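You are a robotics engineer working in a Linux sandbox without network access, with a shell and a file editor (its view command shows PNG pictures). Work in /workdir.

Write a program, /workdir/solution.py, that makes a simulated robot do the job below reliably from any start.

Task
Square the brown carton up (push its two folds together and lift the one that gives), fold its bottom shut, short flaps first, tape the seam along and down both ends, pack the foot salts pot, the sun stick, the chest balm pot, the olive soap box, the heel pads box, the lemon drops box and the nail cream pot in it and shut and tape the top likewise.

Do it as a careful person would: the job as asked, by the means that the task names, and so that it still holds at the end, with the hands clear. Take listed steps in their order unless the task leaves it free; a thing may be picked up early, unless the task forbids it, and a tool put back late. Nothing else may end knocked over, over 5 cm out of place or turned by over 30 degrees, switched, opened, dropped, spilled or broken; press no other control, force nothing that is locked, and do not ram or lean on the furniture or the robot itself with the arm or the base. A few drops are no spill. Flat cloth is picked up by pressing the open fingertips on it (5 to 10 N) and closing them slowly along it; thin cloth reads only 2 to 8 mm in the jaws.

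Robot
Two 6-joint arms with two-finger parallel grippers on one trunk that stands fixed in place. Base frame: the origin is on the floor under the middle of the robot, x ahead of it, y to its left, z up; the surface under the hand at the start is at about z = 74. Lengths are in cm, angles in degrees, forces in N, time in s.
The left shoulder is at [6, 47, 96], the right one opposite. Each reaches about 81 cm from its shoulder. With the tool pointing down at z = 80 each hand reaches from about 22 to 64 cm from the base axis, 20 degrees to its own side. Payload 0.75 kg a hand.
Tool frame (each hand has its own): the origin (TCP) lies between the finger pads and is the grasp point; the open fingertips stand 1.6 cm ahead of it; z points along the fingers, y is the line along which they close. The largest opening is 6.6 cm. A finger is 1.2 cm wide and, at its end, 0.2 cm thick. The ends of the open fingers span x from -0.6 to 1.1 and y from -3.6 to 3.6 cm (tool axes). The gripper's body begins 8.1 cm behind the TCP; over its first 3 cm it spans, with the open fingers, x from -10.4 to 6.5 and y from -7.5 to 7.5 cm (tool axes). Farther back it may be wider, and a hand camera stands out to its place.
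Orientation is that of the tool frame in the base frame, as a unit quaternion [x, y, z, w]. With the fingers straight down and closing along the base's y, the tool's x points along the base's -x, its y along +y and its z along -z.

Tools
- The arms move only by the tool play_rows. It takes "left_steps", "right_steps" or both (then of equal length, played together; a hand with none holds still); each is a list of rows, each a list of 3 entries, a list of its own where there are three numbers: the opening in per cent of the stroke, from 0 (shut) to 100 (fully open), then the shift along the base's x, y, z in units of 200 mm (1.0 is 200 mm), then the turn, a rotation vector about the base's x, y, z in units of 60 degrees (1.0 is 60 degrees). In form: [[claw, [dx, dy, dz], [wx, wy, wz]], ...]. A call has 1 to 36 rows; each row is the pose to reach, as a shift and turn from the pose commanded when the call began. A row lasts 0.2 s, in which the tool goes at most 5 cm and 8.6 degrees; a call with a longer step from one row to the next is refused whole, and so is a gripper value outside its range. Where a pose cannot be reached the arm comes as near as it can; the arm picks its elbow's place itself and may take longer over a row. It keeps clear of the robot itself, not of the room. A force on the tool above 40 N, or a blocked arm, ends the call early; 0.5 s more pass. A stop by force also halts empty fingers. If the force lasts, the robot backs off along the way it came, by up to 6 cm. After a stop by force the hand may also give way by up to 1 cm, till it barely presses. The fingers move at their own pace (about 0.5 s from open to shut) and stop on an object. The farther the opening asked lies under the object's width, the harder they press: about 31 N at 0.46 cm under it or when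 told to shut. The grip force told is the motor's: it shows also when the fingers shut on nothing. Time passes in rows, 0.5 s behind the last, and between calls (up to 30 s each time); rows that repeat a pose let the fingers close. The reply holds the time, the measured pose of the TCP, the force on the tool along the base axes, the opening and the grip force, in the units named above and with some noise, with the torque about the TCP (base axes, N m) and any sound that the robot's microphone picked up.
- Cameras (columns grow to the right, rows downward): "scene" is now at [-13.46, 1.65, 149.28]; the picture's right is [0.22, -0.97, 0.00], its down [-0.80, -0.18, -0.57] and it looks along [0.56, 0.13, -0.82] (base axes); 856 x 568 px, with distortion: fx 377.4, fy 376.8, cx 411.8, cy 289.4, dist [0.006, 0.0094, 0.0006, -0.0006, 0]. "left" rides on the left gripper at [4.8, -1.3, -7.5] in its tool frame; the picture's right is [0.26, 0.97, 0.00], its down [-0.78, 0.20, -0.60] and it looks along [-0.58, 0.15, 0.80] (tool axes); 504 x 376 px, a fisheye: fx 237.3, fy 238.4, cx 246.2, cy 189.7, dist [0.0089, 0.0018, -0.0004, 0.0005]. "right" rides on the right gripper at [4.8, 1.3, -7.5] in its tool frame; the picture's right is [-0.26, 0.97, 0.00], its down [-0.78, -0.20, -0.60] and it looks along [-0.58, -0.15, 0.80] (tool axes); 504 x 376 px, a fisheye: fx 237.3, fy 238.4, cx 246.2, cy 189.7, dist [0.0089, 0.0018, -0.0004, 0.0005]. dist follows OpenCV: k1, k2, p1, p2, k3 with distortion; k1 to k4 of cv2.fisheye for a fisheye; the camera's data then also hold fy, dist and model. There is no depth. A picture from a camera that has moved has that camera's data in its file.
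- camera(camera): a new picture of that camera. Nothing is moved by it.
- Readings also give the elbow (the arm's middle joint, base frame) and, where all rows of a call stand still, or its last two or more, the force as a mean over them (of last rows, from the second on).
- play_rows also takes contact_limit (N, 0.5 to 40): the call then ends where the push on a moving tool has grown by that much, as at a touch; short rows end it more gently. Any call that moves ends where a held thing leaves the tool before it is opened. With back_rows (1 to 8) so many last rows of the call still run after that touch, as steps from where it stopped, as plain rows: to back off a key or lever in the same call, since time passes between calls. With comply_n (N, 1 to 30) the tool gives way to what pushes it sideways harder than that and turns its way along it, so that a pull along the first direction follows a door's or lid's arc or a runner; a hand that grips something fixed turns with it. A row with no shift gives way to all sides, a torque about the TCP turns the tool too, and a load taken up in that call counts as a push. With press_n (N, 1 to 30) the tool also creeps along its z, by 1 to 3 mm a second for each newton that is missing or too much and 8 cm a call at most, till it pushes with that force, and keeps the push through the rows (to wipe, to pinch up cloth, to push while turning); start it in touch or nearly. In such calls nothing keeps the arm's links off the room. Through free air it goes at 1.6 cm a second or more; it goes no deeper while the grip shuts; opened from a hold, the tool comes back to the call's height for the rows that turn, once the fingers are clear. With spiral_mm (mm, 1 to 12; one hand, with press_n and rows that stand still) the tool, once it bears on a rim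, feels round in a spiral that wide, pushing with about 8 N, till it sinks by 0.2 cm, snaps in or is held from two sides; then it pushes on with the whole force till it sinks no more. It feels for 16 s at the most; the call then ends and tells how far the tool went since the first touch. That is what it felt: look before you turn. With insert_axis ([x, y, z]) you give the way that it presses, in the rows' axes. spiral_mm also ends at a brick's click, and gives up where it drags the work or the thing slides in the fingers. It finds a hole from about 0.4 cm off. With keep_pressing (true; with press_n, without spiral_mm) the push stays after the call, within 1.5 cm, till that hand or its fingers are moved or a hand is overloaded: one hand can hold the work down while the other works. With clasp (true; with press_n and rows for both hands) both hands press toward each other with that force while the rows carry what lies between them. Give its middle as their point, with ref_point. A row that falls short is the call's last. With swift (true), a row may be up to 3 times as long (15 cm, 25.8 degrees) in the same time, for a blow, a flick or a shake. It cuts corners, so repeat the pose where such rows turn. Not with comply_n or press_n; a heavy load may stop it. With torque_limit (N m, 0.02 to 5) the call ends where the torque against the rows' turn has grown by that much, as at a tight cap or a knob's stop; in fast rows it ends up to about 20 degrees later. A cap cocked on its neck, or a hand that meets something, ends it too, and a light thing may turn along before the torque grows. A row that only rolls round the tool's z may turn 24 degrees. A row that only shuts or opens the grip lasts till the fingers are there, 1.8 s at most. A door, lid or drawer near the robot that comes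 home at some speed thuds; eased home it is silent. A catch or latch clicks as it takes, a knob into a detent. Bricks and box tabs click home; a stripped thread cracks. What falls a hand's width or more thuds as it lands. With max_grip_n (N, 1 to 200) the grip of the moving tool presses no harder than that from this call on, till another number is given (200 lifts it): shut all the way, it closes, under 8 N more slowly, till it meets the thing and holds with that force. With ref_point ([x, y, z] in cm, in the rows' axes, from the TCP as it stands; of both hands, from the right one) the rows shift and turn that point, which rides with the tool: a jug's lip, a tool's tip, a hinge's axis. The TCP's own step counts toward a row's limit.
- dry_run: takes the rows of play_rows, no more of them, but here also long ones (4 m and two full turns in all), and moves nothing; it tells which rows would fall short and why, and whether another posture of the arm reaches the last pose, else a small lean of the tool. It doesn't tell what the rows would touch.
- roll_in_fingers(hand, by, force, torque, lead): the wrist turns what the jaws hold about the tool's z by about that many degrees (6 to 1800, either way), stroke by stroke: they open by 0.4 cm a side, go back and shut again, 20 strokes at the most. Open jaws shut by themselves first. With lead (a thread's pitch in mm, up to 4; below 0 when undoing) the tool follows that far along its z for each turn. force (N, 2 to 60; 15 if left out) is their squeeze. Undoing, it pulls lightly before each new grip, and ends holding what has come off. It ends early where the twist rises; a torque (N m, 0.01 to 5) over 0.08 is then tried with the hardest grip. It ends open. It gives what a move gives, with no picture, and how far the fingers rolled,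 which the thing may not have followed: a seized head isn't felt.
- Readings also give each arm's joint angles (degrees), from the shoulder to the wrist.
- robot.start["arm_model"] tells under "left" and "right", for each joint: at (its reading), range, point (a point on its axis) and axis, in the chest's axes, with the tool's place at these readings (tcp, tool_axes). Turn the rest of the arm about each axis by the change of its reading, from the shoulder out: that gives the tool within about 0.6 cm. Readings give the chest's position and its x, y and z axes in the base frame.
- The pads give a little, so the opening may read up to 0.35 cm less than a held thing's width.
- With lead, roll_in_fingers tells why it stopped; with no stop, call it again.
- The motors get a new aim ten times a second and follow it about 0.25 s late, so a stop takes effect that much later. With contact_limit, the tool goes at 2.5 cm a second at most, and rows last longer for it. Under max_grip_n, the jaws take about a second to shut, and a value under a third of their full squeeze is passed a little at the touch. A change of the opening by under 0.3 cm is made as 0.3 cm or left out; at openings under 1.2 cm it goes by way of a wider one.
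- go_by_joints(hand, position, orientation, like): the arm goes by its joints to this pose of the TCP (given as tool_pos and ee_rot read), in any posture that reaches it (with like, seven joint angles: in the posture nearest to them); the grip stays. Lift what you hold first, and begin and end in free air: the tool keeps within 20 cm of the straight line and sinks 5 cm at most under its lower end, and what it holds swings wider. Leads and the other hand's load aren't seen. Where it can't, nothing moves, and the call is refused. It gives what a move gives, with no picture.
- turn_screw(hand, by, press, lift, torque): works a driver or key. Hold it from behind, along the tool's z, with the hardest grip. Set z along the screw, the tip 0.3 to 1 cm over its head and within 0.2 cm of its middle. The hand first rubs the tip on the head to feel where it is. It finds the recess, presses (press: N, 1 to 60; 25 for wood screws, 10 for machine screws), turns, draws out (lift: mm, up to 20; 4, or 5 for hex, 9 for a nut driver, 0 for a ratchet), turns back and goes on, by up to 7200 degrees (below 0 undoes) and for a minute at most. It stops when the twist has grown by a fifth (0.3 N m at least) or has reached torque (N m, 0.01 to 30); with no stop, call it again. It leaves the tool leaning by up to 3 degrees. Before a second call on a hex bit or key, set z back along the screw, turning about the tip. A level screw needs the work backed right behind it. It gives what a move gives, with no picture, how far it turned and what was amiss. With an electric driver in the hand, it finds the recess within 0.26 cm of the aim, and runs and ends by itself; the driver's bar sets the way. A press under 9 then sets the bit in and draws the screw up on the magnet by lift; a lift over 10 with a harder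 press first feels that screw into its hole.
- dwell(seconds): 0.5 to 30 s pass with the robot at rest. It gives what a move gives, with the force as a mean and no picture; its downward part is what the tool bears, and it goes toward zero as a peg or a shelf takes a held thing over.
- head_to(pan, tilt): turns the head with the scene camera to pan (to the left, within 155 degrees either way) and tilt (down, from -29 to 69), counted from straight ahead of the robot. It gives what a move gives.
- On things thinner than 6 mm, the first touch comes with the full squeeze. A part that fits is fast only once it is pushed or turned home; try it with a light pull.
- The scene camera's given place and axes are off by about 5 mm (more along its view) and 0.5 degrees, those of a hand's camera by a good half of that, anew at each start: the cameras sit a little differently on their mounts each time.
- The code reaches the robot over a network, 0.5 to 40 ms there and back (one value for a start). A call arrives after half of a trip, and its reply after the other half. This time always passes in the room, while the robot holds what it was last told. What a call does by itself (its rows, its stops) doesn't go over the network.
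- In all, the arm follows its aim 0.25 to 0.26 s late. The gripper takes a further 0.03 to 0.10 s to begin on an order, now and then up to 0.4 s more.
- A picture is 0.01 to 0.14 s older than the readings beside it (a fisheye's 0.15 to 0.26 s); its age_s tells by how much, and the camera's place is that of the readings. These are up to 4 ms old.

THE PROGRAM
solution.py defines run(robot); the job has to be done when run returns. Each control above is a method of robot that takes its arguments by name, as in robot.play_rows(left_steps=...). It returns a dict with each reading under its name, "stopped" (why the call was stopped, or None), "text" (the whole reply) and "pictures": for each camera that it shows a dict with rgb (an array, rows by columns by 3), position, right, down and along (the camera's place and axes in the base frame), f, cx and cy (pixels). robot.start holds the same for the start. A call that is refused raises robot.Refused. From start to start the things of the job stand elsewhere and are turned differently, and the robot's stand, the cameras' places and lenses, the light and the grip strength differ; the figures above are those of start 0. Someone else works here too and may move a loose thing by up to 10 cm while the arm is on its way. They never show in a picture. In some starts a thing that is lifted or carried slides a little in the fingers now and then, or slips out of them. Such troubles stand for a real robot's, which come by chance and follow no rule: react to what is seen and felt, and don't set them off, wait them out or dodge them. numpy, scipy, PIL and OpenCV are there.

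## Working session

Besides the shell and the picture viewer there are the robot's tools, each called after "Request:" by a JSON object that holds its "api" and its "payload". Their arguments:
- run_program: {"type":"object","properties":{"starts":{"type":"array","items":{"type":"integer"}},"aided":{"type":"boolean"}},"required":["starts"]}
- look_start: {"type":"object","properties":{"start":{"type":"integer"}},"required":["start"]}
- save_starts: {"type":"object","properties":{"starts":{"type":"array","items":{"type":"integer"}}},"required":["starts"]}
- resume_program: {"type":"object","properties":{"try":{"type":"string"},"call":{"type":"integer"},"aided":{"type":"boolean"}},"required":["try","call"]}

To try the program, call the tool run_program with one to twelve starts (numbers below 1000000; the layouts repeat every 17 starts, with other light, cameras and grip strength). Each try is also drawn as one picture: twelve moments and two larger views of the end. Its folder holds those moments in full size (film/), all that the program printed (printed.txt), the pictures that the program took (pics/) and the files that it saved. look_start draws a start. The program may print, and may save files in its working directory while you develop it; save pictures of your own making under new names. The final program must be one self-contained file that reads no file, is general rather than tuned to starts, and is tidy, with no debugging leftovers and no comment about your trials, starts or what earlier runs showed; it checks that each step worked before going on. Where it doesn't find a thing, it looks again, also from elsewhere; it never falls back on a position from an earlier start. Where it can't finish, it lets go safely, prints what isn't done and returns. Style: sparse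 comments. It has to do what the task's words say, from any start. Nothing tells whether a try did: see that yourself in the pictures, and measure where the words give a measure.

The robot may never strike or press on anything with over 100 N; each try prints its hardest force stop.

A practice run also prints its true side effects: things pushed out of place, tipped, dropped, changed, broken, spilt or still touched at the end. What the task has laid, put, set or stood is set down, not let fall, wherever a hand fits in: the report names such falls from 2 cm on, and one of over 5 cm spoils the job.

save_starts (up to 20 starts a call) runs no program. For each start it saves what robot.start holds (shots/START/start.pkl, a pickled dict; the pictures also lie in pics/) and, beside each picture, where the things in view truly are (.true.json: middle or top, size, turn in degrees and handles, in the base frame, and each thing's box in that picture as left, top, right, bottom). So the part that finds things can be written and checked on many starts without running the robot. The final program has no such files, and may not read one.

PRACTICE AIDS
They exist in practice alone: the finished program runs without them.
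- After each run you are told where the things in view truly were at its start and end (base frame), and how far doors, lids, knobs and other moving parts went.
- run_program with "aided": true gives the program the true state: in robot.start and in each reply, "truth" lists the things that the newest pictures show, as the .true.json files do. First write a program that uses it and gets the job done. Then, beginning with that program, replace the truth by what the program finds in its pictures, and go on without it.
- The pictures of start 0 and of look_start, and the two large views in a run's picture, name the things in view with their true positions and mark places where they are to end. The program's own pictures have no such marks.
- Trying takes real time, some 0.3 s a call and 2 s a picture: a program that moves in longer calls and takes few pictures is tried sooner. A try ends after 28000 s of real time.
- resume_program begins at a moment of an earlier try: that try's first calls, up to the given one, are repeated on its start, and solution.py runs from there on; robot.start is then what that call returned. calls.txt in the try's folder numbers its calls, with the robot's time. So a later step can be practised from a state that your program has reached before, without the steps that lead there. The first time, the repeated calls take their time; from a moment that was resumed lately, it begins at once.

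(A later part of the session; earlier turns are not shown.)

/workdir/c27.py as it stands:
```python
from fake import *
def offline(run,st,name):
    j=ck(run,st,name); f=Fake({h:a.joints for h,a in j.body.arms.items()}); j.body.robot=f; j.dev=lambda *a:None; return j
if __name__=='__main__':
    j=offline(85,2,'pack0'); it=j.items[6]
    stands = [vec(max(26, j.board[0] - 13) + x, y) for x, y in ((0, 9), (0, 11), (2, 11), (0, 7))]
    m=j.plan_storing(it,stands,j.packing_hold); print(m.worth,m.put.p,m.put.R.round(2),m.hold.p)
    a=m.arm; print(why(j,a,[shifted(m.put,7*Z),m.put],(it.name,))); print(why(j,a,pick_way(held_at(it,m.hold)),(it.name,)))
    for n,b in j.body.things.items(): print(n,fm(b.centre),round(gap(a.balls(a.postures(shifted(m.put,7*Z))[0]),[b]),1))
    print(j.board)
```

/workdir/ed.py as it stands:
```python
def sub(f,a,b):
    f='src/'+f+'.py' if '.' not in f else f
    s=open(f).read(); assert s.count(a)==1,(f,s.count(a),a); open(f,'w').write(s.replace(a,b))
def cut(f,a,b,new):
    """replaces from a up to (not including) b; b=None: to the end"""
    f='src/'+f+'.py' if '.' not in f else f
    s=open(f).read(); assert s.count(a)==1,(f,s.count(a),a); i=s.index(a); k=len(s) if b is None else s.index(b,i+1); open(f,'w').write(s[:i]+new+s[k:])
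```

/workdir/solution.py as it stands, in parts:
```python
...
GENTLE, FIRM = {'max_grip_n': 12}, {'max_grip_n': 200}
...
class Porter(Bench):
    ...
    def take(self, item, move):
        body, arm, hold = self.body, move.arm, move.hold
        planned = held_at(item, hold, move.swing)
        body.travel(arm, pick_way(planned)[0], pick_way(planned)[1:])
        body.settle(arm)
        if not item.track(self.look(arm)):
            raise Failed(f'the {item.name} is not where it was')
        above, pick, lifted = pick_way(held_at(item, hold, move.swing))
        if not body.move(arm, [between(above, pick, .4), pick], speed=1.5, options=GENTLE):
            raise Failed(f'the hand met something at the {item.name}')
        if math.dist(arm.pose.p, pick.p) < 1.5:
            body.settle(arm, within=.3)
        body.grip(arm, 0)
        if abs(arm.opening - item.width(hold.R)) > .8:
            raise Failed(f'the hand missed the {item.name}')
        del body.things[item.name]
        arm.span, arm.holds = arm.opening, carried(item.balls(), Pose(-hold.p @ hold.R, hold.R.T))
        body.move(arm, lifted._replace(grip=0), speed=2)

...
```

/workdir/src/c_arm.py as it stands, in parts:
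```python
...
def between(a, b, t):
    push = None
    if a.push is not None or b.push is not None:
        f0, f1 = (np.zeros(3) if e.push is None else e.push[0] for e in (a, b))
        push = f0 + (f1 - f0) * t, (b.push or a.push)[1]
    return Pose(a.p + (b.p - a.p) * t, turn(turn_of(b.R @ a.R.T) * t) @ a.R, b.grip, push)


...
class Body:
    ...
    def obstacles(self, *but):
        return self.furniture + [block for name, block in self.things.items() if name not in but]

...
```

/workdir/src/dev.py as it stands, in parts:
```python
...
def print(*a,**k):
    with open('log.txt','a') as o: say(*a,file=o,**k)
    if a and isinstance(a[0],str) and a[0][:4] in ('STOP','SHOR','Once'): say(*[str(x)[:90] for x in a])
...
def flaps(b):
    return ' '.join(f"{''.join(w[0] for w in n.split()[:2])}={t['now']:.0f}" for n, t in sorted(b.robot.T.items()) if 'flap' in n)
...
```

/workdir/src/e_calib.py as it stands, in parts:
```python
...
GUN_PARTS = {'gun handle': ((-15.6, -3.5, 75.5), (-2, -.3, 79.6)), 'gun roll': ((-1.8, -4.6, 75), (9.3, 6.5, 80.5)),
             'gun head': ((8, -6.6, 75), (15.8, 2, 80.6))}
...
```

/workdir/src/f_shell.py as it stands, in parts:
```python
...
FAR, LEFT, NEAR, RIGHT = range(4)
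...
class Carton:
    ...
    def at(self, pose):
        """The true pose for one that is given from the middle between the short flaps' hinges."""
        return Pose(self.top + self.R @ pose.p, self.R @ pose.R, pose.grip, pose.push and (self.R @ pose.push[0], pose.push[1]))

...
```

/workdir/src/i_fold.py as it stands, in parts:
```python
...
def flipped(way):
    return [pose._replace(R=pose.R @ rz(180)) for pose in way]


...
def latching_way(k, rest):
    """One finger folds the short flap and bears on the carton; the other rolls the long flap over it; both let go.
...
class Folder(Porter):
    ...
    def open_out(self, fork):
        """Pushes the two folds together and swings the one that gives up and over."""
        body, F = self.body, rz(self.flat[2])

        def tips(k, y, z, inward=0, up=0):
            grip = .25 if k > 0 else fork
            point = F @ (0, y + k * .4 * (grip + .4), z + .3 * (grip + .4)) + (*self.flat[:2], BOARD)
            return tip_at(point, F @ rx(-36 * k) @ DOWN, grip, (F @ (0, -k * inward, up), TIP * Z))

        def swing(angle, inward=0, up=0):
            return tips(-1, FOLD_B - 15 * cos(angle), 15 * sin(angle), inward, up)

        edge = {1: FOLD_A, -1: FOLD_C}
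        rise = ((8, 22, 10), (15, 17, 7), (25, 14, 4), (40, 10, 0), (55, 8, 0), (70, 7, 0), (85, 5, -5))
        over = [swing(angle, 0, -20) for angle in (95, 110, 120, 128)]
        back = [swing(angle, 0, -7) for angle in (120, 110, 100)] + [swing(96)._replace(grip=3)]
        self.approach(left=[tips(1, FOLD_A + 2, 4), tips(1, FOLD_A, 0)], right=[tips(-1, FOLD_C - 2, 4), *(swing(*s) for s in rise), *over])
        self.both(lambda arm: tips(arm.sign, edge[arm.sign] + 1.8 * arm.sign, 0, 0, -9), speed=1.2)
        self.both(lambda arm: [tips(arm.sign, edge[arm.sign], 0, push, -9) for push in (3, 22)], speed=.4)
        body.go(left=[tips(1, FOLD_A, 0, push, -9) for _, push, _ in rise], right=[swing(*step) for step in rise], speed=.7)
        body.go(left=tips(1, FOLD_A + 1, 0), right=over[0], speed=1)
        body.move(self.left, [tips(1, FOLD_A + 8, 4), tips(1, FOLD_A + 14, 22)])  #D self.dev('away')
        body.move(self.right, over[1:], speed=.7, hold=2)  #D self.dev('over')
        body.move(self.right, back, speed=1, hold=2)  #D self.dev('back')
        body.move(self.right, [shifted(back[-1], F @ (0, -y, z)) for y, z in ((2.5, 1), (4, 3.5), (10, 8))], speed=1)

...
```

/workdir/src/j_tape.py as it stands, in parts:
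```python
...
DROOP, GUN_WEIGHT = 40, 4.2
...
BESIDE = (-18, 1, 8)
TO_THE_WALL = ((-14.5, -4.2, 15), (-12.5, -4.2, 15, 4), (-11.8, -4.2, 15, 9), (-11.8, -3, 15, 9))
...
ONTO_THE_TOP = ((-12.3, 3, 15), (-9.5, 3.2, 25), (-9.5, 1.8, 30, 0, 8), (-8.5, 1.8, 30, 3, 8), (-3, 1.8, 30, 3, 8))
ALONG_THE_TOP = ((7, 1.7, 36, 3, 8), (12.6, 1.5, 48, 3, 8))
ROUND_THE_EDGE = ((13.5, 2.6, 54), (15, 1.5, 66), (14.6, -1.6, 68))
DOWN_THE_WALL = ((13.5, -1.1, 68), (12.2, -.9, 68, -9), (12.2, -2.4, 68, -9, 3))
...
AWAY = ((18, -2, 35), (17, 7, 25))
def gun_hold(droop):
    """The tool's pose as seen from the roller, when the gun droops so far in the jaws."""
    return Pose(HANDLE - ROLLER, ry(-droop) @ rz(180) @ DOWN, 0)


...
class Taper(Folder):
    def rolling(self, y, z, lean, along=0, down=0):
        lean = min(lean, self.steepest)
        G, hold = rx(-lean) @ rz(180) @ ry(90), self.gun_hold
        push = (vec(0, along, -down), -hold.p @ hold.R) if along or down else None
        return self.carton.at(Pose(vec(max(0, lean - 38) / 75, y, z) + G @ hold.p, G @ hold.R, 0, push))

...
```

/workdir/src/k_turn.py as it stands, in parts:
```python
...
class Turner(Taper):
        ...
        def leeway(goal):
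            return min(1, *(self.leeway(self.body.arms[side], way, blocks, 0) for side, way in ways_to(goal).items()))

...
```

View /workdir/v/a.png

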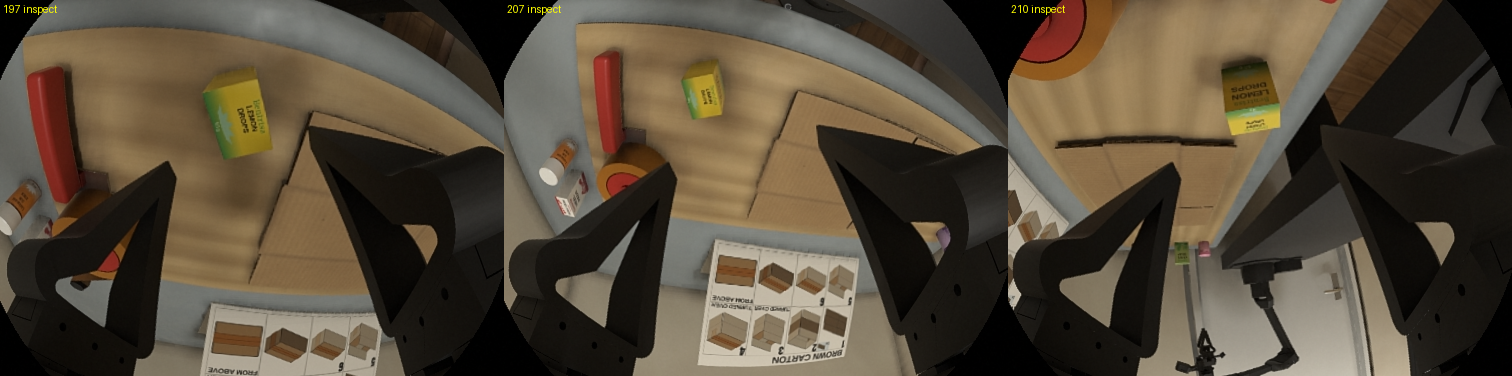

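```bash
cd /workdir; cat > e.py <<'E'
from ed import *
sub('i_fold',"over = [swing(angle, 0, -20) for angle in (95, 110, 120, 128)]","over = [swing(angle, 0, -down) for angle, down in ((95, 20), (105, 17), (115, 14), (124, 12), (131, 11))]")
sub('i_fold',"over[1:], speed=.7, hold=2)","over[1:], speed=.5, hold=2)")
sub('h_goods',"[between(above, pick, .4), pick], speed=1.5, options=GENTLE","[between(above, pick, .4), pick], speed=1, options=GENTLE")
E
python e.py; cat > c57.py <<'E'
from c27 import *
j=offline(104,11,'c801'); c=j.carton; print(c.numbers, j.gun)
for arm,flap in ((j.left,LEFT),(j.right,RIGHT)):
    way=[c.at(p) for p in latching_way(arm.sign,c.flaps[flap])]
    for w in (way,flipped(way)): print(arm.side,round(j.leeway(arm,w,j.body.obstacles('carton'),0),1),why(j,arm,w)[:200])
j.gun_hold=gun_hold(DROOP)
for j.steepest in (68,64,60,56):
    way = [j.rolling(*step) for step in (BESIDE, *TO_THE_WALL, *ONTO_THE_TOP, *ALONG_THE_TOP, *ROUND_THE_EDGE, *DOWN_THE_WALL, *AWAY)]
    print(j.steepest,why(j,j.right,way,('carton',*GUN_PARTS))[:200])
E
python c57.py; sed -n '802,816p' runs/104_start11/calls.txt | cut -c1-100 | tr '\n' ';'
```

```text
[ 42.54 -12.89  42.98   1.17  11.68  76.31  15.89  77.28] [ 38.08 -41.9    1.04]
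left 0.6 room-99 gap0.7@15/16 lo(71,16,85,-97,17,137) hi(78,41,103,-78,24,176) || room29 gap0.6@18/26 lo(71,16,85,78,-29,-43) hi(78,41,104,104,-22,23)
left 0.6 room29 gap0.6@18/26 lo(71,16,85,-102,17,-43) hi(78,41,104,-76,24,23) || room-99 gap0.7@15/16 lo(71,16,85,83,-29,137) hi(78,41,103,102,-23,176)
right 1.7 room10 gap2.0@12/26 lo(4,42,50,48,93,-86) hi(13,49,80,51,116,-37) || room-13 gap2.0@12/26 lo(4,42,50,-132,-118,94) hi(13,49,80,-129,-95,143)
right 1.7 room10 gap2.0@12/26 lo(4,42,50,48,93,94) hi(13,49,80,51,116,143) || room-13 gap2.0@12/26 lo(4,42,50,-132,-118,-86) hi(13,49,80,-129,-95,-37)
68 room18 gap3.3@30/40 lo(16,-0,61,-77,10,-49) hi(92,52,113,34,82,56) || room-99 gap13.6@0/6 lo(16,6,99,-178,-30,131) hi(30,7,112,-146,-12,163)
64 room22 gap4.8@29/38 lo(16,-0,63,-75,10,-49) hi(92,48,113,34,81,56) || room-99 gap13.6@0/6 lo(16,6,99,-178,-30,131) hi(30,7,112,-146,-12,163)
60 room24 gap6.4@29/38 lo(16,-0,65,-74,10,-49) hi(91,45,113,34,79,56) || room-99 gap13.6@0/6 lo(16,6,99,-178,-30,131) hi(30,7,112,-146,-12,163)
56 room24 gap7.8@28/36 lo(16,-0,68,-72,10,-49) hi(90,41,113,34,76,56) || room-99 gap13.6@0/6 lo(16,6,99,-178,-30,131) hi(30,7,112,-146,-12,163)
802 1194.0 s play_rows;803 1194.7 s play_rows;804 1197.0 s play_rows;805 1197.7 s play_rows;806 1198.4 s play_rows;807 1203.5 s play_rows;808 1207.1 s play_rows;809 1211.0 s play_rows;810 1212.0 s go_by_joints;811 1212.7 s play_rows;812 1214.6 s play_rows;813 1215.5 s go_by_joints;814 1216.2 s play_rows;815 1216.5 s camera;816 1216.9 s camera;
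```

```bash
cd /workdir && ls src && wc -l src/*.py && cat src/k_turn.py
```

```text
a_geom.py
b_space.py
c_arm.py
d_fit.py
dev.py
e_calib.py
f_items.py
f_shell.py
g_bench.py
h_goods.py
i_fold.py
j_tape.py
k_turn.py
l_pack.py
m_job.py
    91 src/a_geom.py
   175 src/b_space.py
   323 src/c_arm.py
    87 src/d_fit.py
   126 src/dev.py
   141 src/e_calib.py
   224 src/f_items.py
   156 src/f_shell.py
   156 src/g_bench.py
   222 src/h_goods.py
   350 src/i_fold.py
   195 src/j_tape.py
   100 src/k_turn.py
    50 src/l_pack.py
    46 src/m_job.py
  2442 total


# ---------------------------------------------------------------- turning the carton over

CORNER = vec(7.9, 11.4, 0)
CLASP, CLASP_BELOW = 14, 1.8


def cupping(k, middle, R, pitch, out=0, force=0):
    """Open fingers round one of two opposite corners; middle and R are the carton's, at the height of the clasp."""
    d = k * unit((1, 1, 0))
    tip = k * CORNER + (out - STROKE / 2 + .6 * abs(sin(pitch))) * d
    hand = frame(-d * cos(pitch) - Z * sin(pitch), -k * np.cross(d, Z))
    return tip_at(middle + R @ tip, R @ hand, STROKE, (-k * force * R @ unit(CORNER), TIP * Z))


def clasping_way(k, start, goal, over):
    """Clasps the carton, takes it to a goal, rolling it over about its diagonal if need be, and lets go."""
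    below = CLASP_BELOW * (1 if start.stance == 'bottom up' else -1)
    middle, end = start.centre - below * Z, goal.centre + (CLASP_BELOW - .3) * Z
    corners = (start.panels.reshape(-1, 3) - middle) @ start.R
    yaw = goal.yaw + over * 2 * atan(*CORNER[:2])
    way = [cupping(k, middle + up * Z, start.R, 34, *step) for up, *step in ((7, 7), (0, 4.5), (0, 1.5), (0, 0), (0, 0, CLASP))]
    for t in np.linspace(0, 1, 25):
        R = rz(start.yaw + (yaw - start.yaw) * t) @ turn(186 * over * t * unit(CORNER))
        place = vec(*(middle + (end - middle) * t)[:2], BOARD + 1.5 + over - (corners @ R.T)[:, 2].min())
        way.append(cupping(k, place, R, (34 + 4 * t) * cos(186 * over * t), 0, CLASP))
    R = rz(yaw) @ turn(180 * over * unit(CORNER))
    leave = ((0, 0, CLASP), (0, 0, 3), (0, 1), (2.5, 4), (12, 6.5))
    return way + [cupping(k, end + up * Z, R, 38 * cos(180 * over), *step) for up, *step in leave]


class Turner(Taper):
    def clasped(self):
        """Whether the hands, which press toward each other, are kept as far apart as the carton's corners would."""
        #D print('clasped', math.dist(self.left.pose.p, self.right.pose.p) - math.dist(self.left.aim.p, self.right.aim.p))
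        return abs(math.dist(self.left.pose.p, self.right.pose.p) - math.dist(self.left.aim.p, self.right.aim.p)) < 2.5

    def clasp_and_move(self, goals):
        """Takes the carton in both hands to the goal that suits them best."""
        start, blocks = self.carton, self.body.obstacles('carton')

        def ways_to(goal):
            return {side: clasping_way(k, start, goal, goal.stance != start.stance) for side, k in SIDE.items()}

        def leeway(goal):
            return min(1, *(self.leeway(self.body.arms[side], way, blocks, 0) for side, way in ways_to(goal).items()))

        goal = max(goals, key=leeway)
        if leeway(goal) <= 0:
            raise Failed('the arms have no room to move the carton')
        ways = ways_to(goal)
        self.approach(**ways)
        self.follow(ways, slice(1, 2), speed=2)
        if not (self.follow(ways, slice(2, 5), speed=.7, hold=1) and self.clasped()):
            self.follow(ways, slice(3, None, -1), speed=1.5)
            raise Failed('the hands missed the corners of the carton')
        #D self.dev('clasp')
        reached = 5
        for _ in range(4):
            if self.follow(ways, slice(reached, -5), speed=2.5, spin=6):
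                break
            reached = min(range(5, 30), key=lambda i: steps_between(self.left.pose, ways['left'][i], .1, .5))
        #D self.dev('rolled')
        self.follow(ways, slice(-5, -3), speed=.6)  #D self.dev('down')
        self.follow(ways, slice(-3, None), speed=1.5)  #D self.dev('free')
        self.note_carton(goal)
        if goal.stance != start.stance:
            self.strips = []

    def turn_over(self):
        if self.carton.stance == 'bottom up':
            self.clasp_and_move([Carton('upright', x, y, yaw) for yaw in (0, -10, -20, -30) for x, y in ((39, -7), (39, -2), (36, -4))])
        self.see_carton()

    def is_workable(self):
        try:
            self.gun_hold = gun_hold(DROOP)
            self.latching_ways()
            self.plan_strip()
        except Failed:
            return False
        return self.steepest > 60

    def put_in_place(self, slack=1):
        """Turns and shifts the carton to where both hands can work on it: by a long flap while it is open and empty."""
        for _ in range(3):
            carton = self.carton
            goal = Carton(carton.stance, *WORK[carton.stance], carton.skew, carton.flaps)
            off = max(math.dist(carton.place, goal.place) / 1.5, abs(carton.yaw - goal.yaw) / 2.5)
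            by_a_flap = abs(carton.flaps[NEAR]) < 35 and carton.flaps[[LEFT, RIGHT]].min() < DOWN_ALREADY and \
                not any(carton.encloses(item.centre) for item in self.items)
            if off < (slack if by_a_flap else 1) or (not by_a_flap and off < 4 and self.is_workable()):
                return
            if by_a_flap:
                holds = [on_flap(NEAR, carton.flaps[NEAR], lean, radius=3.3) for lean in (0, -25, 25)]
                self.carry(self.right, NEAR, [(hold, 0) for hold in holds + flipped(holds)], goal)
            else:
                self.clasp_and_move([goal])
            self.see_carton()
```

```bash
cd /workdir && cat src/m_job.py && cat mk2.py && cat mk3.py && cat lg.sh
```

```text
# ---------------------------------------------------------------- the job

class Job(Packer):
    def stages(self):
        return [('finding the bench', self.get_ready), ('clearing the goods out of the way', self.clear_bench),
                ('squaring the carton up', self.square_up), ('standing it up', self.stand_up),
                ('folding and taping its bottom', self.seal), ('turning it over', self.turn_over),
                ('packing the goods', self.pack_all), ('folding and taping its top', self.seal),
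                ('drawing the hands back', lambda: self.park(self.left, self.right))]

    def withdraw(self):
        """After a mishap the hands let go and draw back."""
        if self.right.load:
            self.put_gun_back()
        for arm in (self.left, self.right):
            with contextlib.suppress(Failed):
                self.let_go(arm)
                self.park(arm)

    def do(self, stage):
        """Does a stage, and after a mishap goes on with it from what is then seen. Returns the trouble that is left."""
        for tries_left in (3, 2, 1, 0):
            try:
                stage()
                return None
            except Failed as trouble:
                with contextlib.suppress(Failed):
                    self.withdraw()
                    if self.carton and tries_left:
                        self.see_carton()
                if not tries_left or self.right.load:
                    return trouble
                print(f'Once more: {trouble}.')


def run(robot):
    job = Job(robot)
    stages = job.stages()
    for i, (_, stage) in enumerate(stages):
        trouble = job.do(stage)
        if trouble:
            print(f'Stopped, because {trouble}. Not done: {"; ".join(name for name, _ in stages[i:])}.')
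            return
    print('The carton is packed, shut and taped.')
import sys,glob,pickle,base64,zlib
# mk2.py [run start checkpoint]: solution.py = src/[a-y]_*.py + dev.py + e2.py
src=''.join(open(f).read() for f in sorted(glob.glob('src/[a-y]_*.py')))
import os,re
src=re.sub(r'(?m)^( *)#D ',r'\1',src).replace('  #D ','; ')
st='STATE=None\nCALL0=0\nFROM=None\n'
if len(sys.argv)>3:
    run=glob.glob(f'runs/{sys.argv[1].zfill(3)}_start{sys.argv[2]}')[0]; raw=open(f'{run}/ck_{sys.argv[3]}.pkl','rb').read(); n=pickle.loads(raw)[0]
    st=f'STATE={base64.b64encode(zlib.compress(raw))!r}\nCALL0={n}\nFROM={sys.argv[3]!r}\n'; print('resume',run[5:],n)
open('solution.py','w').write(src+open('src/dev.py').read()+st+f"UNTIL={os.environ.get('UNTIL',99)}\n"+open('e2.py').read())
# the final solution.py: src/[a-y]_*.py without the fragments marked #D
import glob,re
src=''.join(open(f).read() for f in sorted(glob.glob('src/[a-y]_*.py')))
src=re.sub(r'(?m)^ *#D .*\n','',src); src=re.sub(r'  #D .*','',src); src=re.sub(r'\n{4,}','\n\n\n',src)
open('solution.py','w').write(src); compile(src,'s','exec')
#!/bin/bash
# lg.sh run start [from-pattern] [n]
f=runs/$(printf %03d $1)_start$2/log.txt
sed -n "/${3:-.}/,\$p" $f | grep -v '^ \|Traceback' | sed 's/np.float64(\([-0-9]*.[0-9]\)[0-9]*)/\1/g; s/ C\[/ [/; s/\.0\b//g; s/, /,/g' | cut -c1-${5:-150} | head -${4:-60}
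```

```bash
cd /workdir && cat src/a_geom.py src/b_space.py
```

```text
"""Squares up, folds, tapes, packs and seals a carton with two soft arms. Units: cm, degrees, N."""
import contextlib
import copy
import functools
import itertools
import math
import time
from collections import namedtuple

import cv2
import numpy as np
from scipy.optimize import least_squares
from scipy.spatial.distance import cdist
from scipy.spatial.transform import Rotation

SIDE = {'left': 1, 'right': -1}
X, Y, Z = np.eye(3)
Pose = namedtuple('Pose', 'p R grip push', defaults=(None, None))


class Failed(Exception):
    pass


# ---------------------------------------------------------------- geometry

def vec(*a):
    return np.array(a, float)


def unit(v):
    return np.asarray(v, float) / np.linalg.norm(v)


def sin(a):
    return np.sin(np.radians(a))


def cos(a):
    return np.cos(np.radians(a))


def atan(y, x):
    return np.degrees(np.arctan2(y, x))


def wrap(a, period=360):
    return (a + period / 2) % period - period / 2


def turn(rotvec):
    return Rotation.from_rotvec(np.radians(rotvec)).as_matrix()


def turn_of(R):
    return np.degrees(Rotation.from_matrix(R).as_rotvec())


def rx(a):
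    c, s = math.cos(math.radians(a)), math.sin(math.radians(a))
    return np.array([[1, 0, 0], [0, c, -s], [0, s, c]])


def ry(a):
    c, s = math.cos(math.radians(a)), math.sin(math.radians(a))
    return np.array([[c, 0, s], [0, 1, 0], [-s, 0, c]])


def rz(a):
    c, s = math.cos(math.radians(a)), math.sin(math.radians(a))
    return np.array([[c, -s, 0], [s, c, 0], [0, 0, 1]])


def frame(z, y):
    z = unit(z)
    y = unit(y - z * (y @ z))
    return np.column_stack([np.cross(y, z), y, z])


DOWN = frame(-Z, Y)
TIP = 1.6


def tip_at(point, R, grip=None, push=None):
    return Pose(np.asarray(point, float) - TIP * R[:, 2], R, grip, push)


def shifted(pose, by):
    return pose._replace(p=pose.p + by)




# ---------------------------------------------------------------- clearance

TABLE, BOARD, BOOTH = 74.0, 74.9, 63
Block = namedtuple('Block', 'centre axes half')
CUBE = np.array(list(itertools.product((-1, 1), repeat=3)))
PALM = np.array([(x, y, -9.6, 1.5) for x in (-1, 1) for y in np.linspace(-5.8, 5.8, 6)] +
                [(3, 0, -9.6, 1.6), (5.1, 0, -8.4, 1.9), (-5, 0, -13.5, 1.6), (-8.4, 0, -12, 2.5), (-10, 0, -13.3, 2.5),
                 (0, 0, -13, 3.2), (0, 0, -16.5, 3.4), (0, 0, -20, 3.8)])
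FINGERS = np.array([(x * (.5 + .13 * d), y * (.1 + .2 * d), TIP - d, .1 + .2 * d)
                    for d in (.1, 1, 2, 3.2, 4.6, 6.4) for y in (1, -1) for x in (1, -1)])


def between_corners(low, high):
    return Block((vec(*low) + high) / 2, np.eye(3), (vec(*high) - low) / 2)


def furniture(middle):
    """Table, platform, the arms' feet and the booth's walls, for a booth round that y."""
    return [between_corners(*corners) for corners in (
        ((-50, -99, 0), (120, 99, TABLE)), ((-50, -99, 0), (18.8, 99, 83.3)),
        ((0, 40, 0), (13, 54, 99)), ((0, -54, 0), (13, -40, 99)),
        ((-50, middle + BOOTH - .5, 0), (120, 150, 200)), ((-50, -150, 0), (120, middle - BOOTH + .5, 200)))]


def hand_balls(pose, grip, fingers=True):
    """The hand as balls, each a row of its middle and radius."""
    balls = np.vstack([PALM, FINGERS + np.outer(np.sign(FINGERS[:, 1]), (0, grip / 2, 0, 0))]) if fingers else PALM
    return carried(balls, pose)


def carried(balls, pose):
    return np.column_stack([pose.p + balls[:, :3] @ pose.R.T, balls[:, 3]])


def padded(balls):
    """All but the fingers keep some more distance."""
    return balls + np.outer(balls[:, 3] > 1.45, (0, 0, 0, .7))


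def gap(balls, blocks):
    if not blocks:
        return np.inf
    centre, axes, half = map(np.array, zip(*blocks))
    d = np.abs((balls[:, :3] - centre[:, None]) @ axes) - half[:, None]
    return (np.sqrt((np.maximum(d, 0) ** 2).sum(2)) + np.minimum(d.max(2), 0) - balls[:, 3]).min()


def gap_between(a, b):
    return (cdist(a[:, :3], b[:, :3]) - a[:, 3:] - b[:, 3]).min()


def route(free, a, b, detour):
    """Joint postures from a to b between which the arm is free, or None. The detour is the last resort."""
    def clear(u, v):
        n = math.ceil(np.abs(v - u).max() / 2.5) + 1
        return all(free(u + (v - u) * i / n) for i in sorted(range(1, n), key=lambda i: -(i & -i)))

    def length(*way):
        return np.linalg.norm(np.diff([a, *way, b], axis=0) * (2, 2, 2, 1, 1, .5), axis=1).sum()

    if clear(a, b):
        return [b]
    rng = np.random.default_rng(0)
    spread = rng.uniform(6, 35, (500, 1)) * (1, 1, 1, 1.3, 1.3, 1.5)
    vias = a + (b - a) * rng.uniform(-.1, 1.1, (500, 1)).clip(0, 1) + rng.normal(0, spread)
    from_a, to_b = [], []
    for via in sorted(filter(free, [*vias, *detour]), key=length):
        first, second = clear(a, via), clear(via, b)
        if first and second:
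            return [via, b]
        from_a += [via] * first
        to_b += [via] * second
        if min(len(from_a), len(to_b)) > 15:
            break
    for u, v in sorted(itertools.product(from_a[:20], to_b[:20]), key=lambda pair: length(*pair)):
        if clear(u, v):
            return [u, v, b]
    way, rest = [a], [*from_a[:3], *filter(free, detour), *to_b[:3], b]
    while rest:
        reached = [i for i, via in enumerate(rest) if clear(way[-1], via)]
        if not reached:
            return None
        way, rest = way + [rest[reached[-1]]], rest[reached[-1] + 1:]
    return way[1:]


# ---------------------------------------------------------------- cameras

UNSEEN = .4


def lens(side):
    """A hand camera's place and axes (right, down, along) in the tool frame."""
    k = SIDE[side]
    return vec(4.8, -1.3 * k, -7.5), upright(np.column_stack([(.26 * k, .97, 0), (-.78, .2 * k, -.6), (-.58, .15 * k, .8)]))


def upright(axes):
    u, _, v = np.linalg.svd(axes)
    return u @ v


def disc(radius):
    return cv2.getStructuringElement(cv2.MORPH_ELLIPSE, (2 * radius + 1,) * 2)


class View:
    def __init__(self, picture, wood=None):
        self.rgb, self.wood, self.hues = picture['rgb'], wood, {}
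        self.p = vec(*picture['position'])
        self.R = upright(np.column_stack([picture[k] for k in ('right', 'down', 'along')]))
        self.focal = vec(picture['f'], picture['fy'])
        self.middle = vec(picture['cx'], picture['cy'])
        self.dist = vec(*picture['dist'])
        self.fisheye = picture['model'] == 'fisheye'
        level = np.log(cv2.GaussianBlur(self.rgb.astype(np.float32), (0, 0), .7) + 12)
        red, green, blue = np.moveaxis(level, -1, 0)
        self.tone = np.dstack([level.mean(2), 2 * (red - green), 1.5 * (green - blue)])
        greenish = self.tone[..., 2] - self.tone[..., 1] > .45
        dark = (self.rgb.max(2) < .36 * np.percentile(self.rgb.max(2), 90)) & ~greenish
        self.clear = 1 - cv2.dilate(cv2.morphologyEx(dark.astype(np.uint8), cv2.MORPH_OPEN, disc(5)), disc(3))

    def slopes(self):
        dx, dy = (cv2.Sobel(self.tone, cv2.CV_32F, *order, scale=1 / 8) * self.clear[..., None] for order in ((1, 0), (0, 1)))
        return np.dstack([(dx * dx).sum(2), (dx * dy).sum(2), (dy * dy).sum(2)])

    def shares(self):
        return hue_maps(self, self.wood)

    def hue(self, names):
        """How far each pixel has one of these hues; where something else is in front, that is left open."""
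        if names not in self.hues:
            share = sum(self.shares[name] for name in names) + UNSEEN * sum(self.shares[name] for name in GAUDY - set(names))
            self.hues[names] = np.where(self.clear, share, np.float32(UNSEEN))
        return self.hues[names]

    def hide(self, *blocks):
        for block in blocks:
            corners = block.centre + (CUBE * block.half) @ block.axes.T
            if ((corners - self.p) @ self.R[:, 2] > 1).all():
                cv2.fillConvexPoly(self.clear, cv2.convexHull(self.project(corners).astype(np.int32)), 0)

    def nudged(self, error):
        return self.p + error[:3], turn(error[3:]) @ self.R

    def project(self, points, eye=None):
        p, R = eye or (self.p, self.R)
        x, y, z = np.moveaxis((np.asarray(points, float) - p) @ R, -1, 0)
        k = self.dist
        if self.fisheye:
            r = np.hypot(x, y) + 1e-9
            t = np.arctan2(r, z)
            s = t * (1 + t ** 2 * (k[0] + t ** 2 * (k[1] + t ** 2 * (k[2] + t ** 2 * k[3])))) / r
            u, v = x * s, y * s
        else:
            x, y = x / np.maximum(z, 1e-3), y / np.maximum(z, 1e-3)
            r2 = np.minimum(x * x + y * y, 4)
            s = 1 + r2 * (k[0] + r2 * (k[1] + r2 * k[4]))
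            u = x * s + 2 * k[2] * x * y + k[3] * (r2 + 2 * x * x)
            v = y * s + k[2] * (r2 + 2 * y * y) + 2 * k[3] * x * y
        return np.stack([u, v], -1) * self.focal + self.middle

    def rays(self, pixels):
        K = np.array([[self.focal[0], 0, self.middle[0]], [0, self.focal[1], self.middle[1]], [0, 0, 1]])
        undo = cv2.fisheye.undistortPoints if self.fisheye else cv2.undistortPoints
        flat = undo(np.asarray(pixels, float).reshape(-1, 1, 2), K, self.dist)[:, 0]
        return np.column_stack([flat, np.ones(len(flat))]) @ self.R.T

    def on_level(self, pixels, z):
        d = self.rays(pixels)
        return self.p + d * ((z - self.p[2]) / d[:, 2:])
```

```bash
cd /workdir && cat src/c_arm.py
```

```text
# ---------------------------------------------------------------- arms

LOW = vec(-175, -104, 14, -175, -105, -175)
HIGH = vec(175, 70, 178, 175, 126, 175)
FRICTION = vec(.13, .66, .38, .15, .18, .2)
STIFFNESS = np.radians(vec(80, 220, 220, 55, 125, 9))
STROKE = 6.59
SPEED, SPIN = 3.5, 7.5
STRAIGHT_WRIST = 9
PICTURE_AGE = .3


def forward(side, q):
    """Tool position, tool axes and the six joints' axes and places."""
    k = -SIDE[side]
    R0 = rz(k * q[0])
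    R1 = R0 @ ry(q[1])
    R2 = R1 @ ry(q[2])
    R3 = R2 @ rz(k * q[3])
    R5 = R3 @ ry(q[4]) @ rz(k * q[5])
    shoulder = vec(6, -47 * k, 96)
    elbow = shoulder + R1 @ (5.955, 0, 30)
    wrist = elbow + 30 * R2[:, 2]
    axes = np.array([k * Z, R0[:, 1], R0[:, 1], k * R2[:, 2], R3[:, 1], k * R5[:, 2]])
    return wrist + 20 * R5[:, 2], R5, axes, np.array([shoulder, shoulder, elbow, wrist, wrist, wrist])


def inverse(side, p, R):
    """The joint angles that reach a pose, with the wrist bent either way."""
    w = p - 20 * R[:, 2] - vec(6, 47 * SIDE[side], 96)
    upper, fore = 30.585, 30.0
    c = (w @ w - upper ** 2 - fore ** 2) / (2 * upper * fore)
    if c > 1:
        return []
    bend = math.degrees(math.acos(max(-1, c)))
    q0 = atan(w[1], w[0])
    q1 = atan(math.hypot(w[0], w[1]), w[2]) - atan(fore * sin(bend), upper + fore * cos(bend)) - 11.22
    q2 = bend + 11.22
    M = (rz(q0) @ ry(q1 + q2)).T @ R
    q3, q4, q5 = atan(M[1, 2], M[0, 2]), atan(math.hypot(M[0, 2], M[1, 2]), M[2, 2]), atan(M[2, 1], -M[2, 0])
    k = -SIDE[side]
    return [vec(k * q0, q1, q2, k * q3 + flip, sign * q4, k * q5 + flip) for sign, flip in ((1, 0), (-1, 180))]


def room(q):
    return min((q - LOW).min(), (HIGH - q).min())


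def between(a, b, t):
    push = None
    if a.push is not None or b.push is not None:
        f0, f1 = (np.zeros(3) if e.push is None else e.push[0] for e in (a, b))
        push = f0 + (f1 - f0) * t, (b.push or a.push)[1]
    return Pose(a.p + (b.p - a.p) * t, turn(turn_of(b.R @ a.R.T) * t) @ a.R, b.grip, push)


def pushing(pose):
    return 0 if pose.push is None else np.linalg.norm(pose.push[0])


def steps_between(a, b, speed=SPEED, spin=SPIN):
    return max(1, math.ceil(max(np.linalg.norm(b.p - a.p) / speed, np.linalg.norm(turn_of(b.R @ a.R.T)) / spin) - 1e-6))


def filled(way):
    return [between(a, b, t) for a, b in zip(way, way[1:]) for t in np.linspace(0, 1, steps_between(a, b) + 1)[1:]]


class Arm:
    """One arm. Poses are true ones; commands lead them by the sag, friction and push that the soft joints need."""

    def __init__(self, side, reading):
        self.side, self.sign = side, SIDE[side]
        self.offset, self.mount, self.bias = np.zeros((3, 6))
        self.empty()
        self.read(reading)
        self.grip = self.opening
        self.restart()

    def empty(self):
        self.load, self.span, self.holds = None, 0, np.zeros((0, 4))

    def read(self, reading):
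        self.joints = np.delete(vec(*reading[self.side + '_joint angles']), 2)
        self.opening = reading[self.side + '_opening']

    def restart(self):
        self.sent = Pose(*forward(self.side, self.joints - self.sag(self.joints))[:2])
        self.q, self.aim, self.slip, self.adrift = self.joints, self.pose, np.zeros(6), True

    def pose_at(self, q):
        return Pose(*forward(self.side, q + self.offset)[:2])

    @property
    def pose(self):
        return self.pose_at(self.joints)

    @property
    def tip(self):
        return self.pose.p + TIP * self.pose.R[:, 2]

    def postures(self, pose, least=0):
        return [q for q in (wrap(q - self.offset) for q in inverse(self.side, pose.p, pose.R)) if room(q) > least]

    def posture(self, pose, near, least=0):
        return min(self.postures(pose, least), key=lambda q: np.abs(q - near).max(), default=None)

    def follow(self, q, way):
        """The postures along poses that come after q, and how far they stay from the joints' ends and from a flip."""
        postures, least = [q], room(q)
        for pose in filled([self.pose_at(q), *way]):
            following = self.posture(pose, q, -180)
            if following is None or following[4] * q[4] < 0:
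                return postures, -99
            least, q = min(least, room(following), 45 - np.abs(following - q).max()), following
            postures.append(q)
        return postures, least

    def balls(self, q, grip=None):
        p, R, _, places = forward(self.side, q + self.offset)
        forearm = np.column_stack([places[2] + np.outer(np.arange(7) / 7, places[3] - places[2]), [5.3] + [3.8] * 6])
        pose = Pose(p, R)
        return np.vstack([hand_balls(pose, max(self.span, self.grip if grip is None else grip)), forearm, carried(self.holds, pose)])

    def eye(self, view, joints, errors=None):
        """Where the hand's camera truly was for a view."""
        offset, mount = (self.offset, self.mount) if errors is None else (errors[:6], errors[6:])
        (p0, R0), (p, R) = forward(self.side, joints)[:2], forward(self.side, joints + offset)[:2]
        return p + R @ (R0.T @ (view.p - p0) + mount[:3]), R @ turn(mount[3:]) @ R0.T @ view.R

    def give(self, q, force, point):
        """How far the joints yield to a force on a point of the tool."""
        p, R, axes, places = forward(self.side, q + self.offset)
        return np.cross(axes, p + R @ point - places) @ force / 100 / STIFFNESS

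    def sag(self, q):
        sag = self.bias + vec(0, .026 * (q[1] - 8), .25, 0, 0, 0)
        return sag if self.load is None else sag + self.give(q, -self.load[0] * Z, self.load[1])

    def command(self, pose):
        q = self.posture(pose, self.q, -3)
        self.slip = np.clip(self.slip + (q - self.q) / .25, -1, 1)
        self.q, self.aim = q, pose
        if pose.grip is not None:
            self.grip = pose.grip
        lead = FRICTION * self.slip - self.sag(q)
        if pose.push is not None:
            lead += self.give(q, *pose.push)
        return Pose(*forward(self.side, q + lead)[:2], self.grip)

    def learn(self):
        """In free air: takes the error that is left into the bias, and returns it in cm."""
        error = self.joints - self.q
        if np.abs(error).max() < 6:
            self.bias = self.bias + error
            self.slip = np.where(np.abs(error) > .15, -np.sign(error), self.slip)
        return np.linalg.norm(self.pose.p - self.aim.p)


class Body:
    def __init__(self, robot):
        self.robot = robot
        self.arms = {side: Arm(side, robot.start) for side in SIDE}
        self.left, self.right = self.arms['left'], self.arms['right']
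        self.head = np.zeros(6)
        self.furniture = furniture(0)
        self.things, self.wood = {}, {}
        self.sounds = []

    def other(self, arm):
        return self.right if arm is self.left else self.left

    def obstacles(self, *but):
        return self.furniture + [block for name, block in self.things.items() if name not in but]

    def take(self, reply):
        cut_short = bool(reply['stopped']) or any('out of reach' in key for key in reply)
        for arm in self.arms.values():
            arm.read(reply)
            if cut_short:
                arm.restart()
        self.sounds += str(reply.get('heard') or '').replace(',', ' ').split()
        return not cut_short

    def go(self, speed=SPEED, spin=SPIN, hold=0, options=None, **ways):
        """Moves straight through poses, given for left, right or both. Ways of equal length keep step."""
        ways = {s: [self.arms[s].aim] + ([w] if isinstance(w, Pose) else list(w)) for s, w in ways.items()}
        counts = {s: [max(steps_between(a, b, speed, spin), math.ceil((pushing(b) - pushing(a)) / 3))
                      for a, b in zip(w, w[1:])] for s, w in ways.items()}
        if len({len(w) for w in ways.values()}) == 1:
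            counts = dict.fromkeys(ways, np.max(list(counts.values()), 0))
        poses = {s: [between(a, b, (i + 1) / n) if i + 1 < n else b for a, b, n in zip(w, w[1:], counts[s]) for i in range(n)]
                 for s, w in ways.items()}
        for s, way in poses.items():
            for pose in way:
                if not self.arms[s].postures(pose, -3):
                    raise Failed(f'the {s} arm does not reach {pose.p.round()}')
        last = {s: self.arms[s].sent for s in ways}
        rows = []
        for i in range(max(map(len, poses.values())) + hold):
            now = {s: self.arms[s].command(w[min(i, len(w) - 1)]) for s, w in poses.items()}
            n = max(steps_between(last[s], now[s], 4.9, 8.4) for s in now)
            rows += [{s: between(last[s], now[s], (j + 1) / n) for s in now} for j in range(n)]
            last = now
        return all(self.play(rows[i:i + 36], options or {}) for i in range(0, len(rows), 36))

    def move(self, arm, way, **how):
        return self.go(**{arm.side: way}, **how)

    def grip(self, arm, opening, options=None):
        """Moves the fingers only, and waits till they are there."""
        arm.grip, arm.aim = opening, arm.aim._replace(grip=opening)
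        self.play([{arm.side: arm.sent._replace(grip=opening)}] * 2, options or {})

    def play(self, rows, options):
        steps = {}
        for side in rows[0]:
            sent = self.arms[side].sent
            steps[side + '_steps'] = [[float(np.clip(100 * r[side].grip / STROKE, 0, 100)),
                                       ((r[side].p - sent.p) / 20).tolist(),
                                       (turn_of(r[side].R @ sent.R.T) / 60).tolist()] for r in rows]
        try:
            reply = self.robot.play_rows(**steps, **options)
        except self.robot.Refused as refusal:
            for side in rows[0]:
                self.arms[side].restart()
            raise Failed(f'a move was refused ({refusal})') from refusal
        for side, row in rows[-1].items():
            self.arms[side].sent = row
        return self.take(reply)

    def settle(self, *arms, within=.2):
        for _ in range(2):
            off = [arm for arm in arms if arm.learn() > within]
            if not off:
                break
            self.go(**{arm.side: arm.aim for arm in off})

    def hop(self, arm, q):
        """A short move by the joints: it crosses the straight wrist, and makes the commanded pose known again."""
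        p, R = forward(arm.side, q)[:2]
        try:
            done = self.take(self.robot.go_by_joints(hand=arm.side, position=p.tolist(), like=np.insert(q, 2, 0).tolist(),
                                                     orientation=Rotation.from_matrix(R).as_quat().tolist()))
        except self.robot.Refused:
            return False
        if done:
            arm.sent, arm.q, arm.aim, arm.bias, arm.adrift = Pose(p, R), q, arm.pose_at(q), np.zeros(6), False
        return done

    def fit_postures(self, arm, pose, ahead):
        """The postures at a pose that suit the poses ahead, the best first."""
        walls, options = self.furniture[-4:], []
        for q in arm.postures(pose):
            postures, least = arm.follow(q, ahead)
            if least > 0 and min(gap(arm.balls(posture), walls) for posture in postures[::2]) > .5:
                options.append((np.abs(q - arm.q).max() / 40 + 2 * (q[4] * arm.q[4] < 0) - min(least, 15), q))
        return [q for _, q in sorted(options, key=lambda option: option[0])]

    def stops_to(self, arm, goal, grip, wary):
        blocks, other = self.obstacles(), self.other(arm).balls(self.other(arm).q)

        def clearance(q):
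            balls = arm.balls(q, grip)
            return min(gap(balls, blocks), gap_between(balls, other) - 1)

        ends = [(q, clearance(q) - .3) for q in (arm.q, goal)]

        def free(q):
            most, pace = (10, 3) if wary and abs(q[4]) < STRAIGHT_WRIST else (3, 15 if wary else 40)
            need = min(most, *(least + np.abs(q - end).max() / pace for end, least in ends))
            return room(q) > min(2, room(arm.q), room(goal)) - .1 and clearance(q) > need

        def rising(q):
            raised = [arm.posture(shifted(arm.pose_at(q), up * Z), q) for up in (8, 16)]
            return [via for via in raised if via is not None] + [vec(q0, -20, 80, *q[3:]) for q0 in (q[0], 15)]

        return route(free, arm.q, goal, rising(arm.q) + rising(goal)[::-1])

    def travel(self, arm, pose, ahead=()):
        """Goes to a pose round everything that is known."""
        grip = arm.grip if pose.grip is None else pose.grip
        for wary, goal in itertools.product((True, False), self.fit_postures(arm, pose, ahead)):
            if np.abs(goal - arm.q).max() < .5 and grip == arm.grip:
                return
            stops = self.stops_to(arm, goal, grip, wary)
            if stops:
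                break
        else:
            raise Failed(f'the {arm.side} arm finds no way to {pose.p.round()}')
        way = [a + (b - a) * t for a, b in zip([arm.q] + stops, stops)
               for t in np.linspace(0, 1, math.ceil(np.abs(b - a).max() / 1.5) + 1)[1:]] or [goal]
        if np.abs(goal - arm.q).max() > 30:
            arm.bias = np.zeros(6)
        if not self.along(arm, way, grip):
            raise Failed(f'the {arm.side} arm was stopped on its way')
        if arm.adrift:
            self.hop(arm, goal)
        self.move(arm, pose)

    def along(self, arm, way, grip):
        poses, last = [], arm.q
        for q, following in zip(way, way[1:] + [None]):
            if following is not None and abs(q[4]) < STRAIGHT_WRIST:
                continue
            pose = arm.pose_at(q)._replace(grip=grip)
            if q[4] * last[4] < 0 or np.abs(q - last).max() > 14:
                if (poses and not self.move(arm, poses)) or not self.hop(arm, q):
                    return False
                poses, last = [], q
            elif following is None or abs(following[4]) < STRAIGHT_WRIST or np.abs(following - last).max() > 12 or \
                    steps_between(arm.pose_at(last), arm.pose_at(following), 4.4, 8) > 1:
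                poses, last = poses + [pose], q
        return not poses or self.move(arm, poses, speed=4.5, spin=8.1)

    def look(self, arm=None):
        camera = arm.side if arm else 'scene'
        time.sleep(PICTURE_AGE)
        view = View(self.robot.camera(camera=camera)['pictures'][camera], self.wood.get(camera))
        view.p, view.R = arm.eye(view, arm.joints) if arm else view.nudged(self.head)
        return view
```

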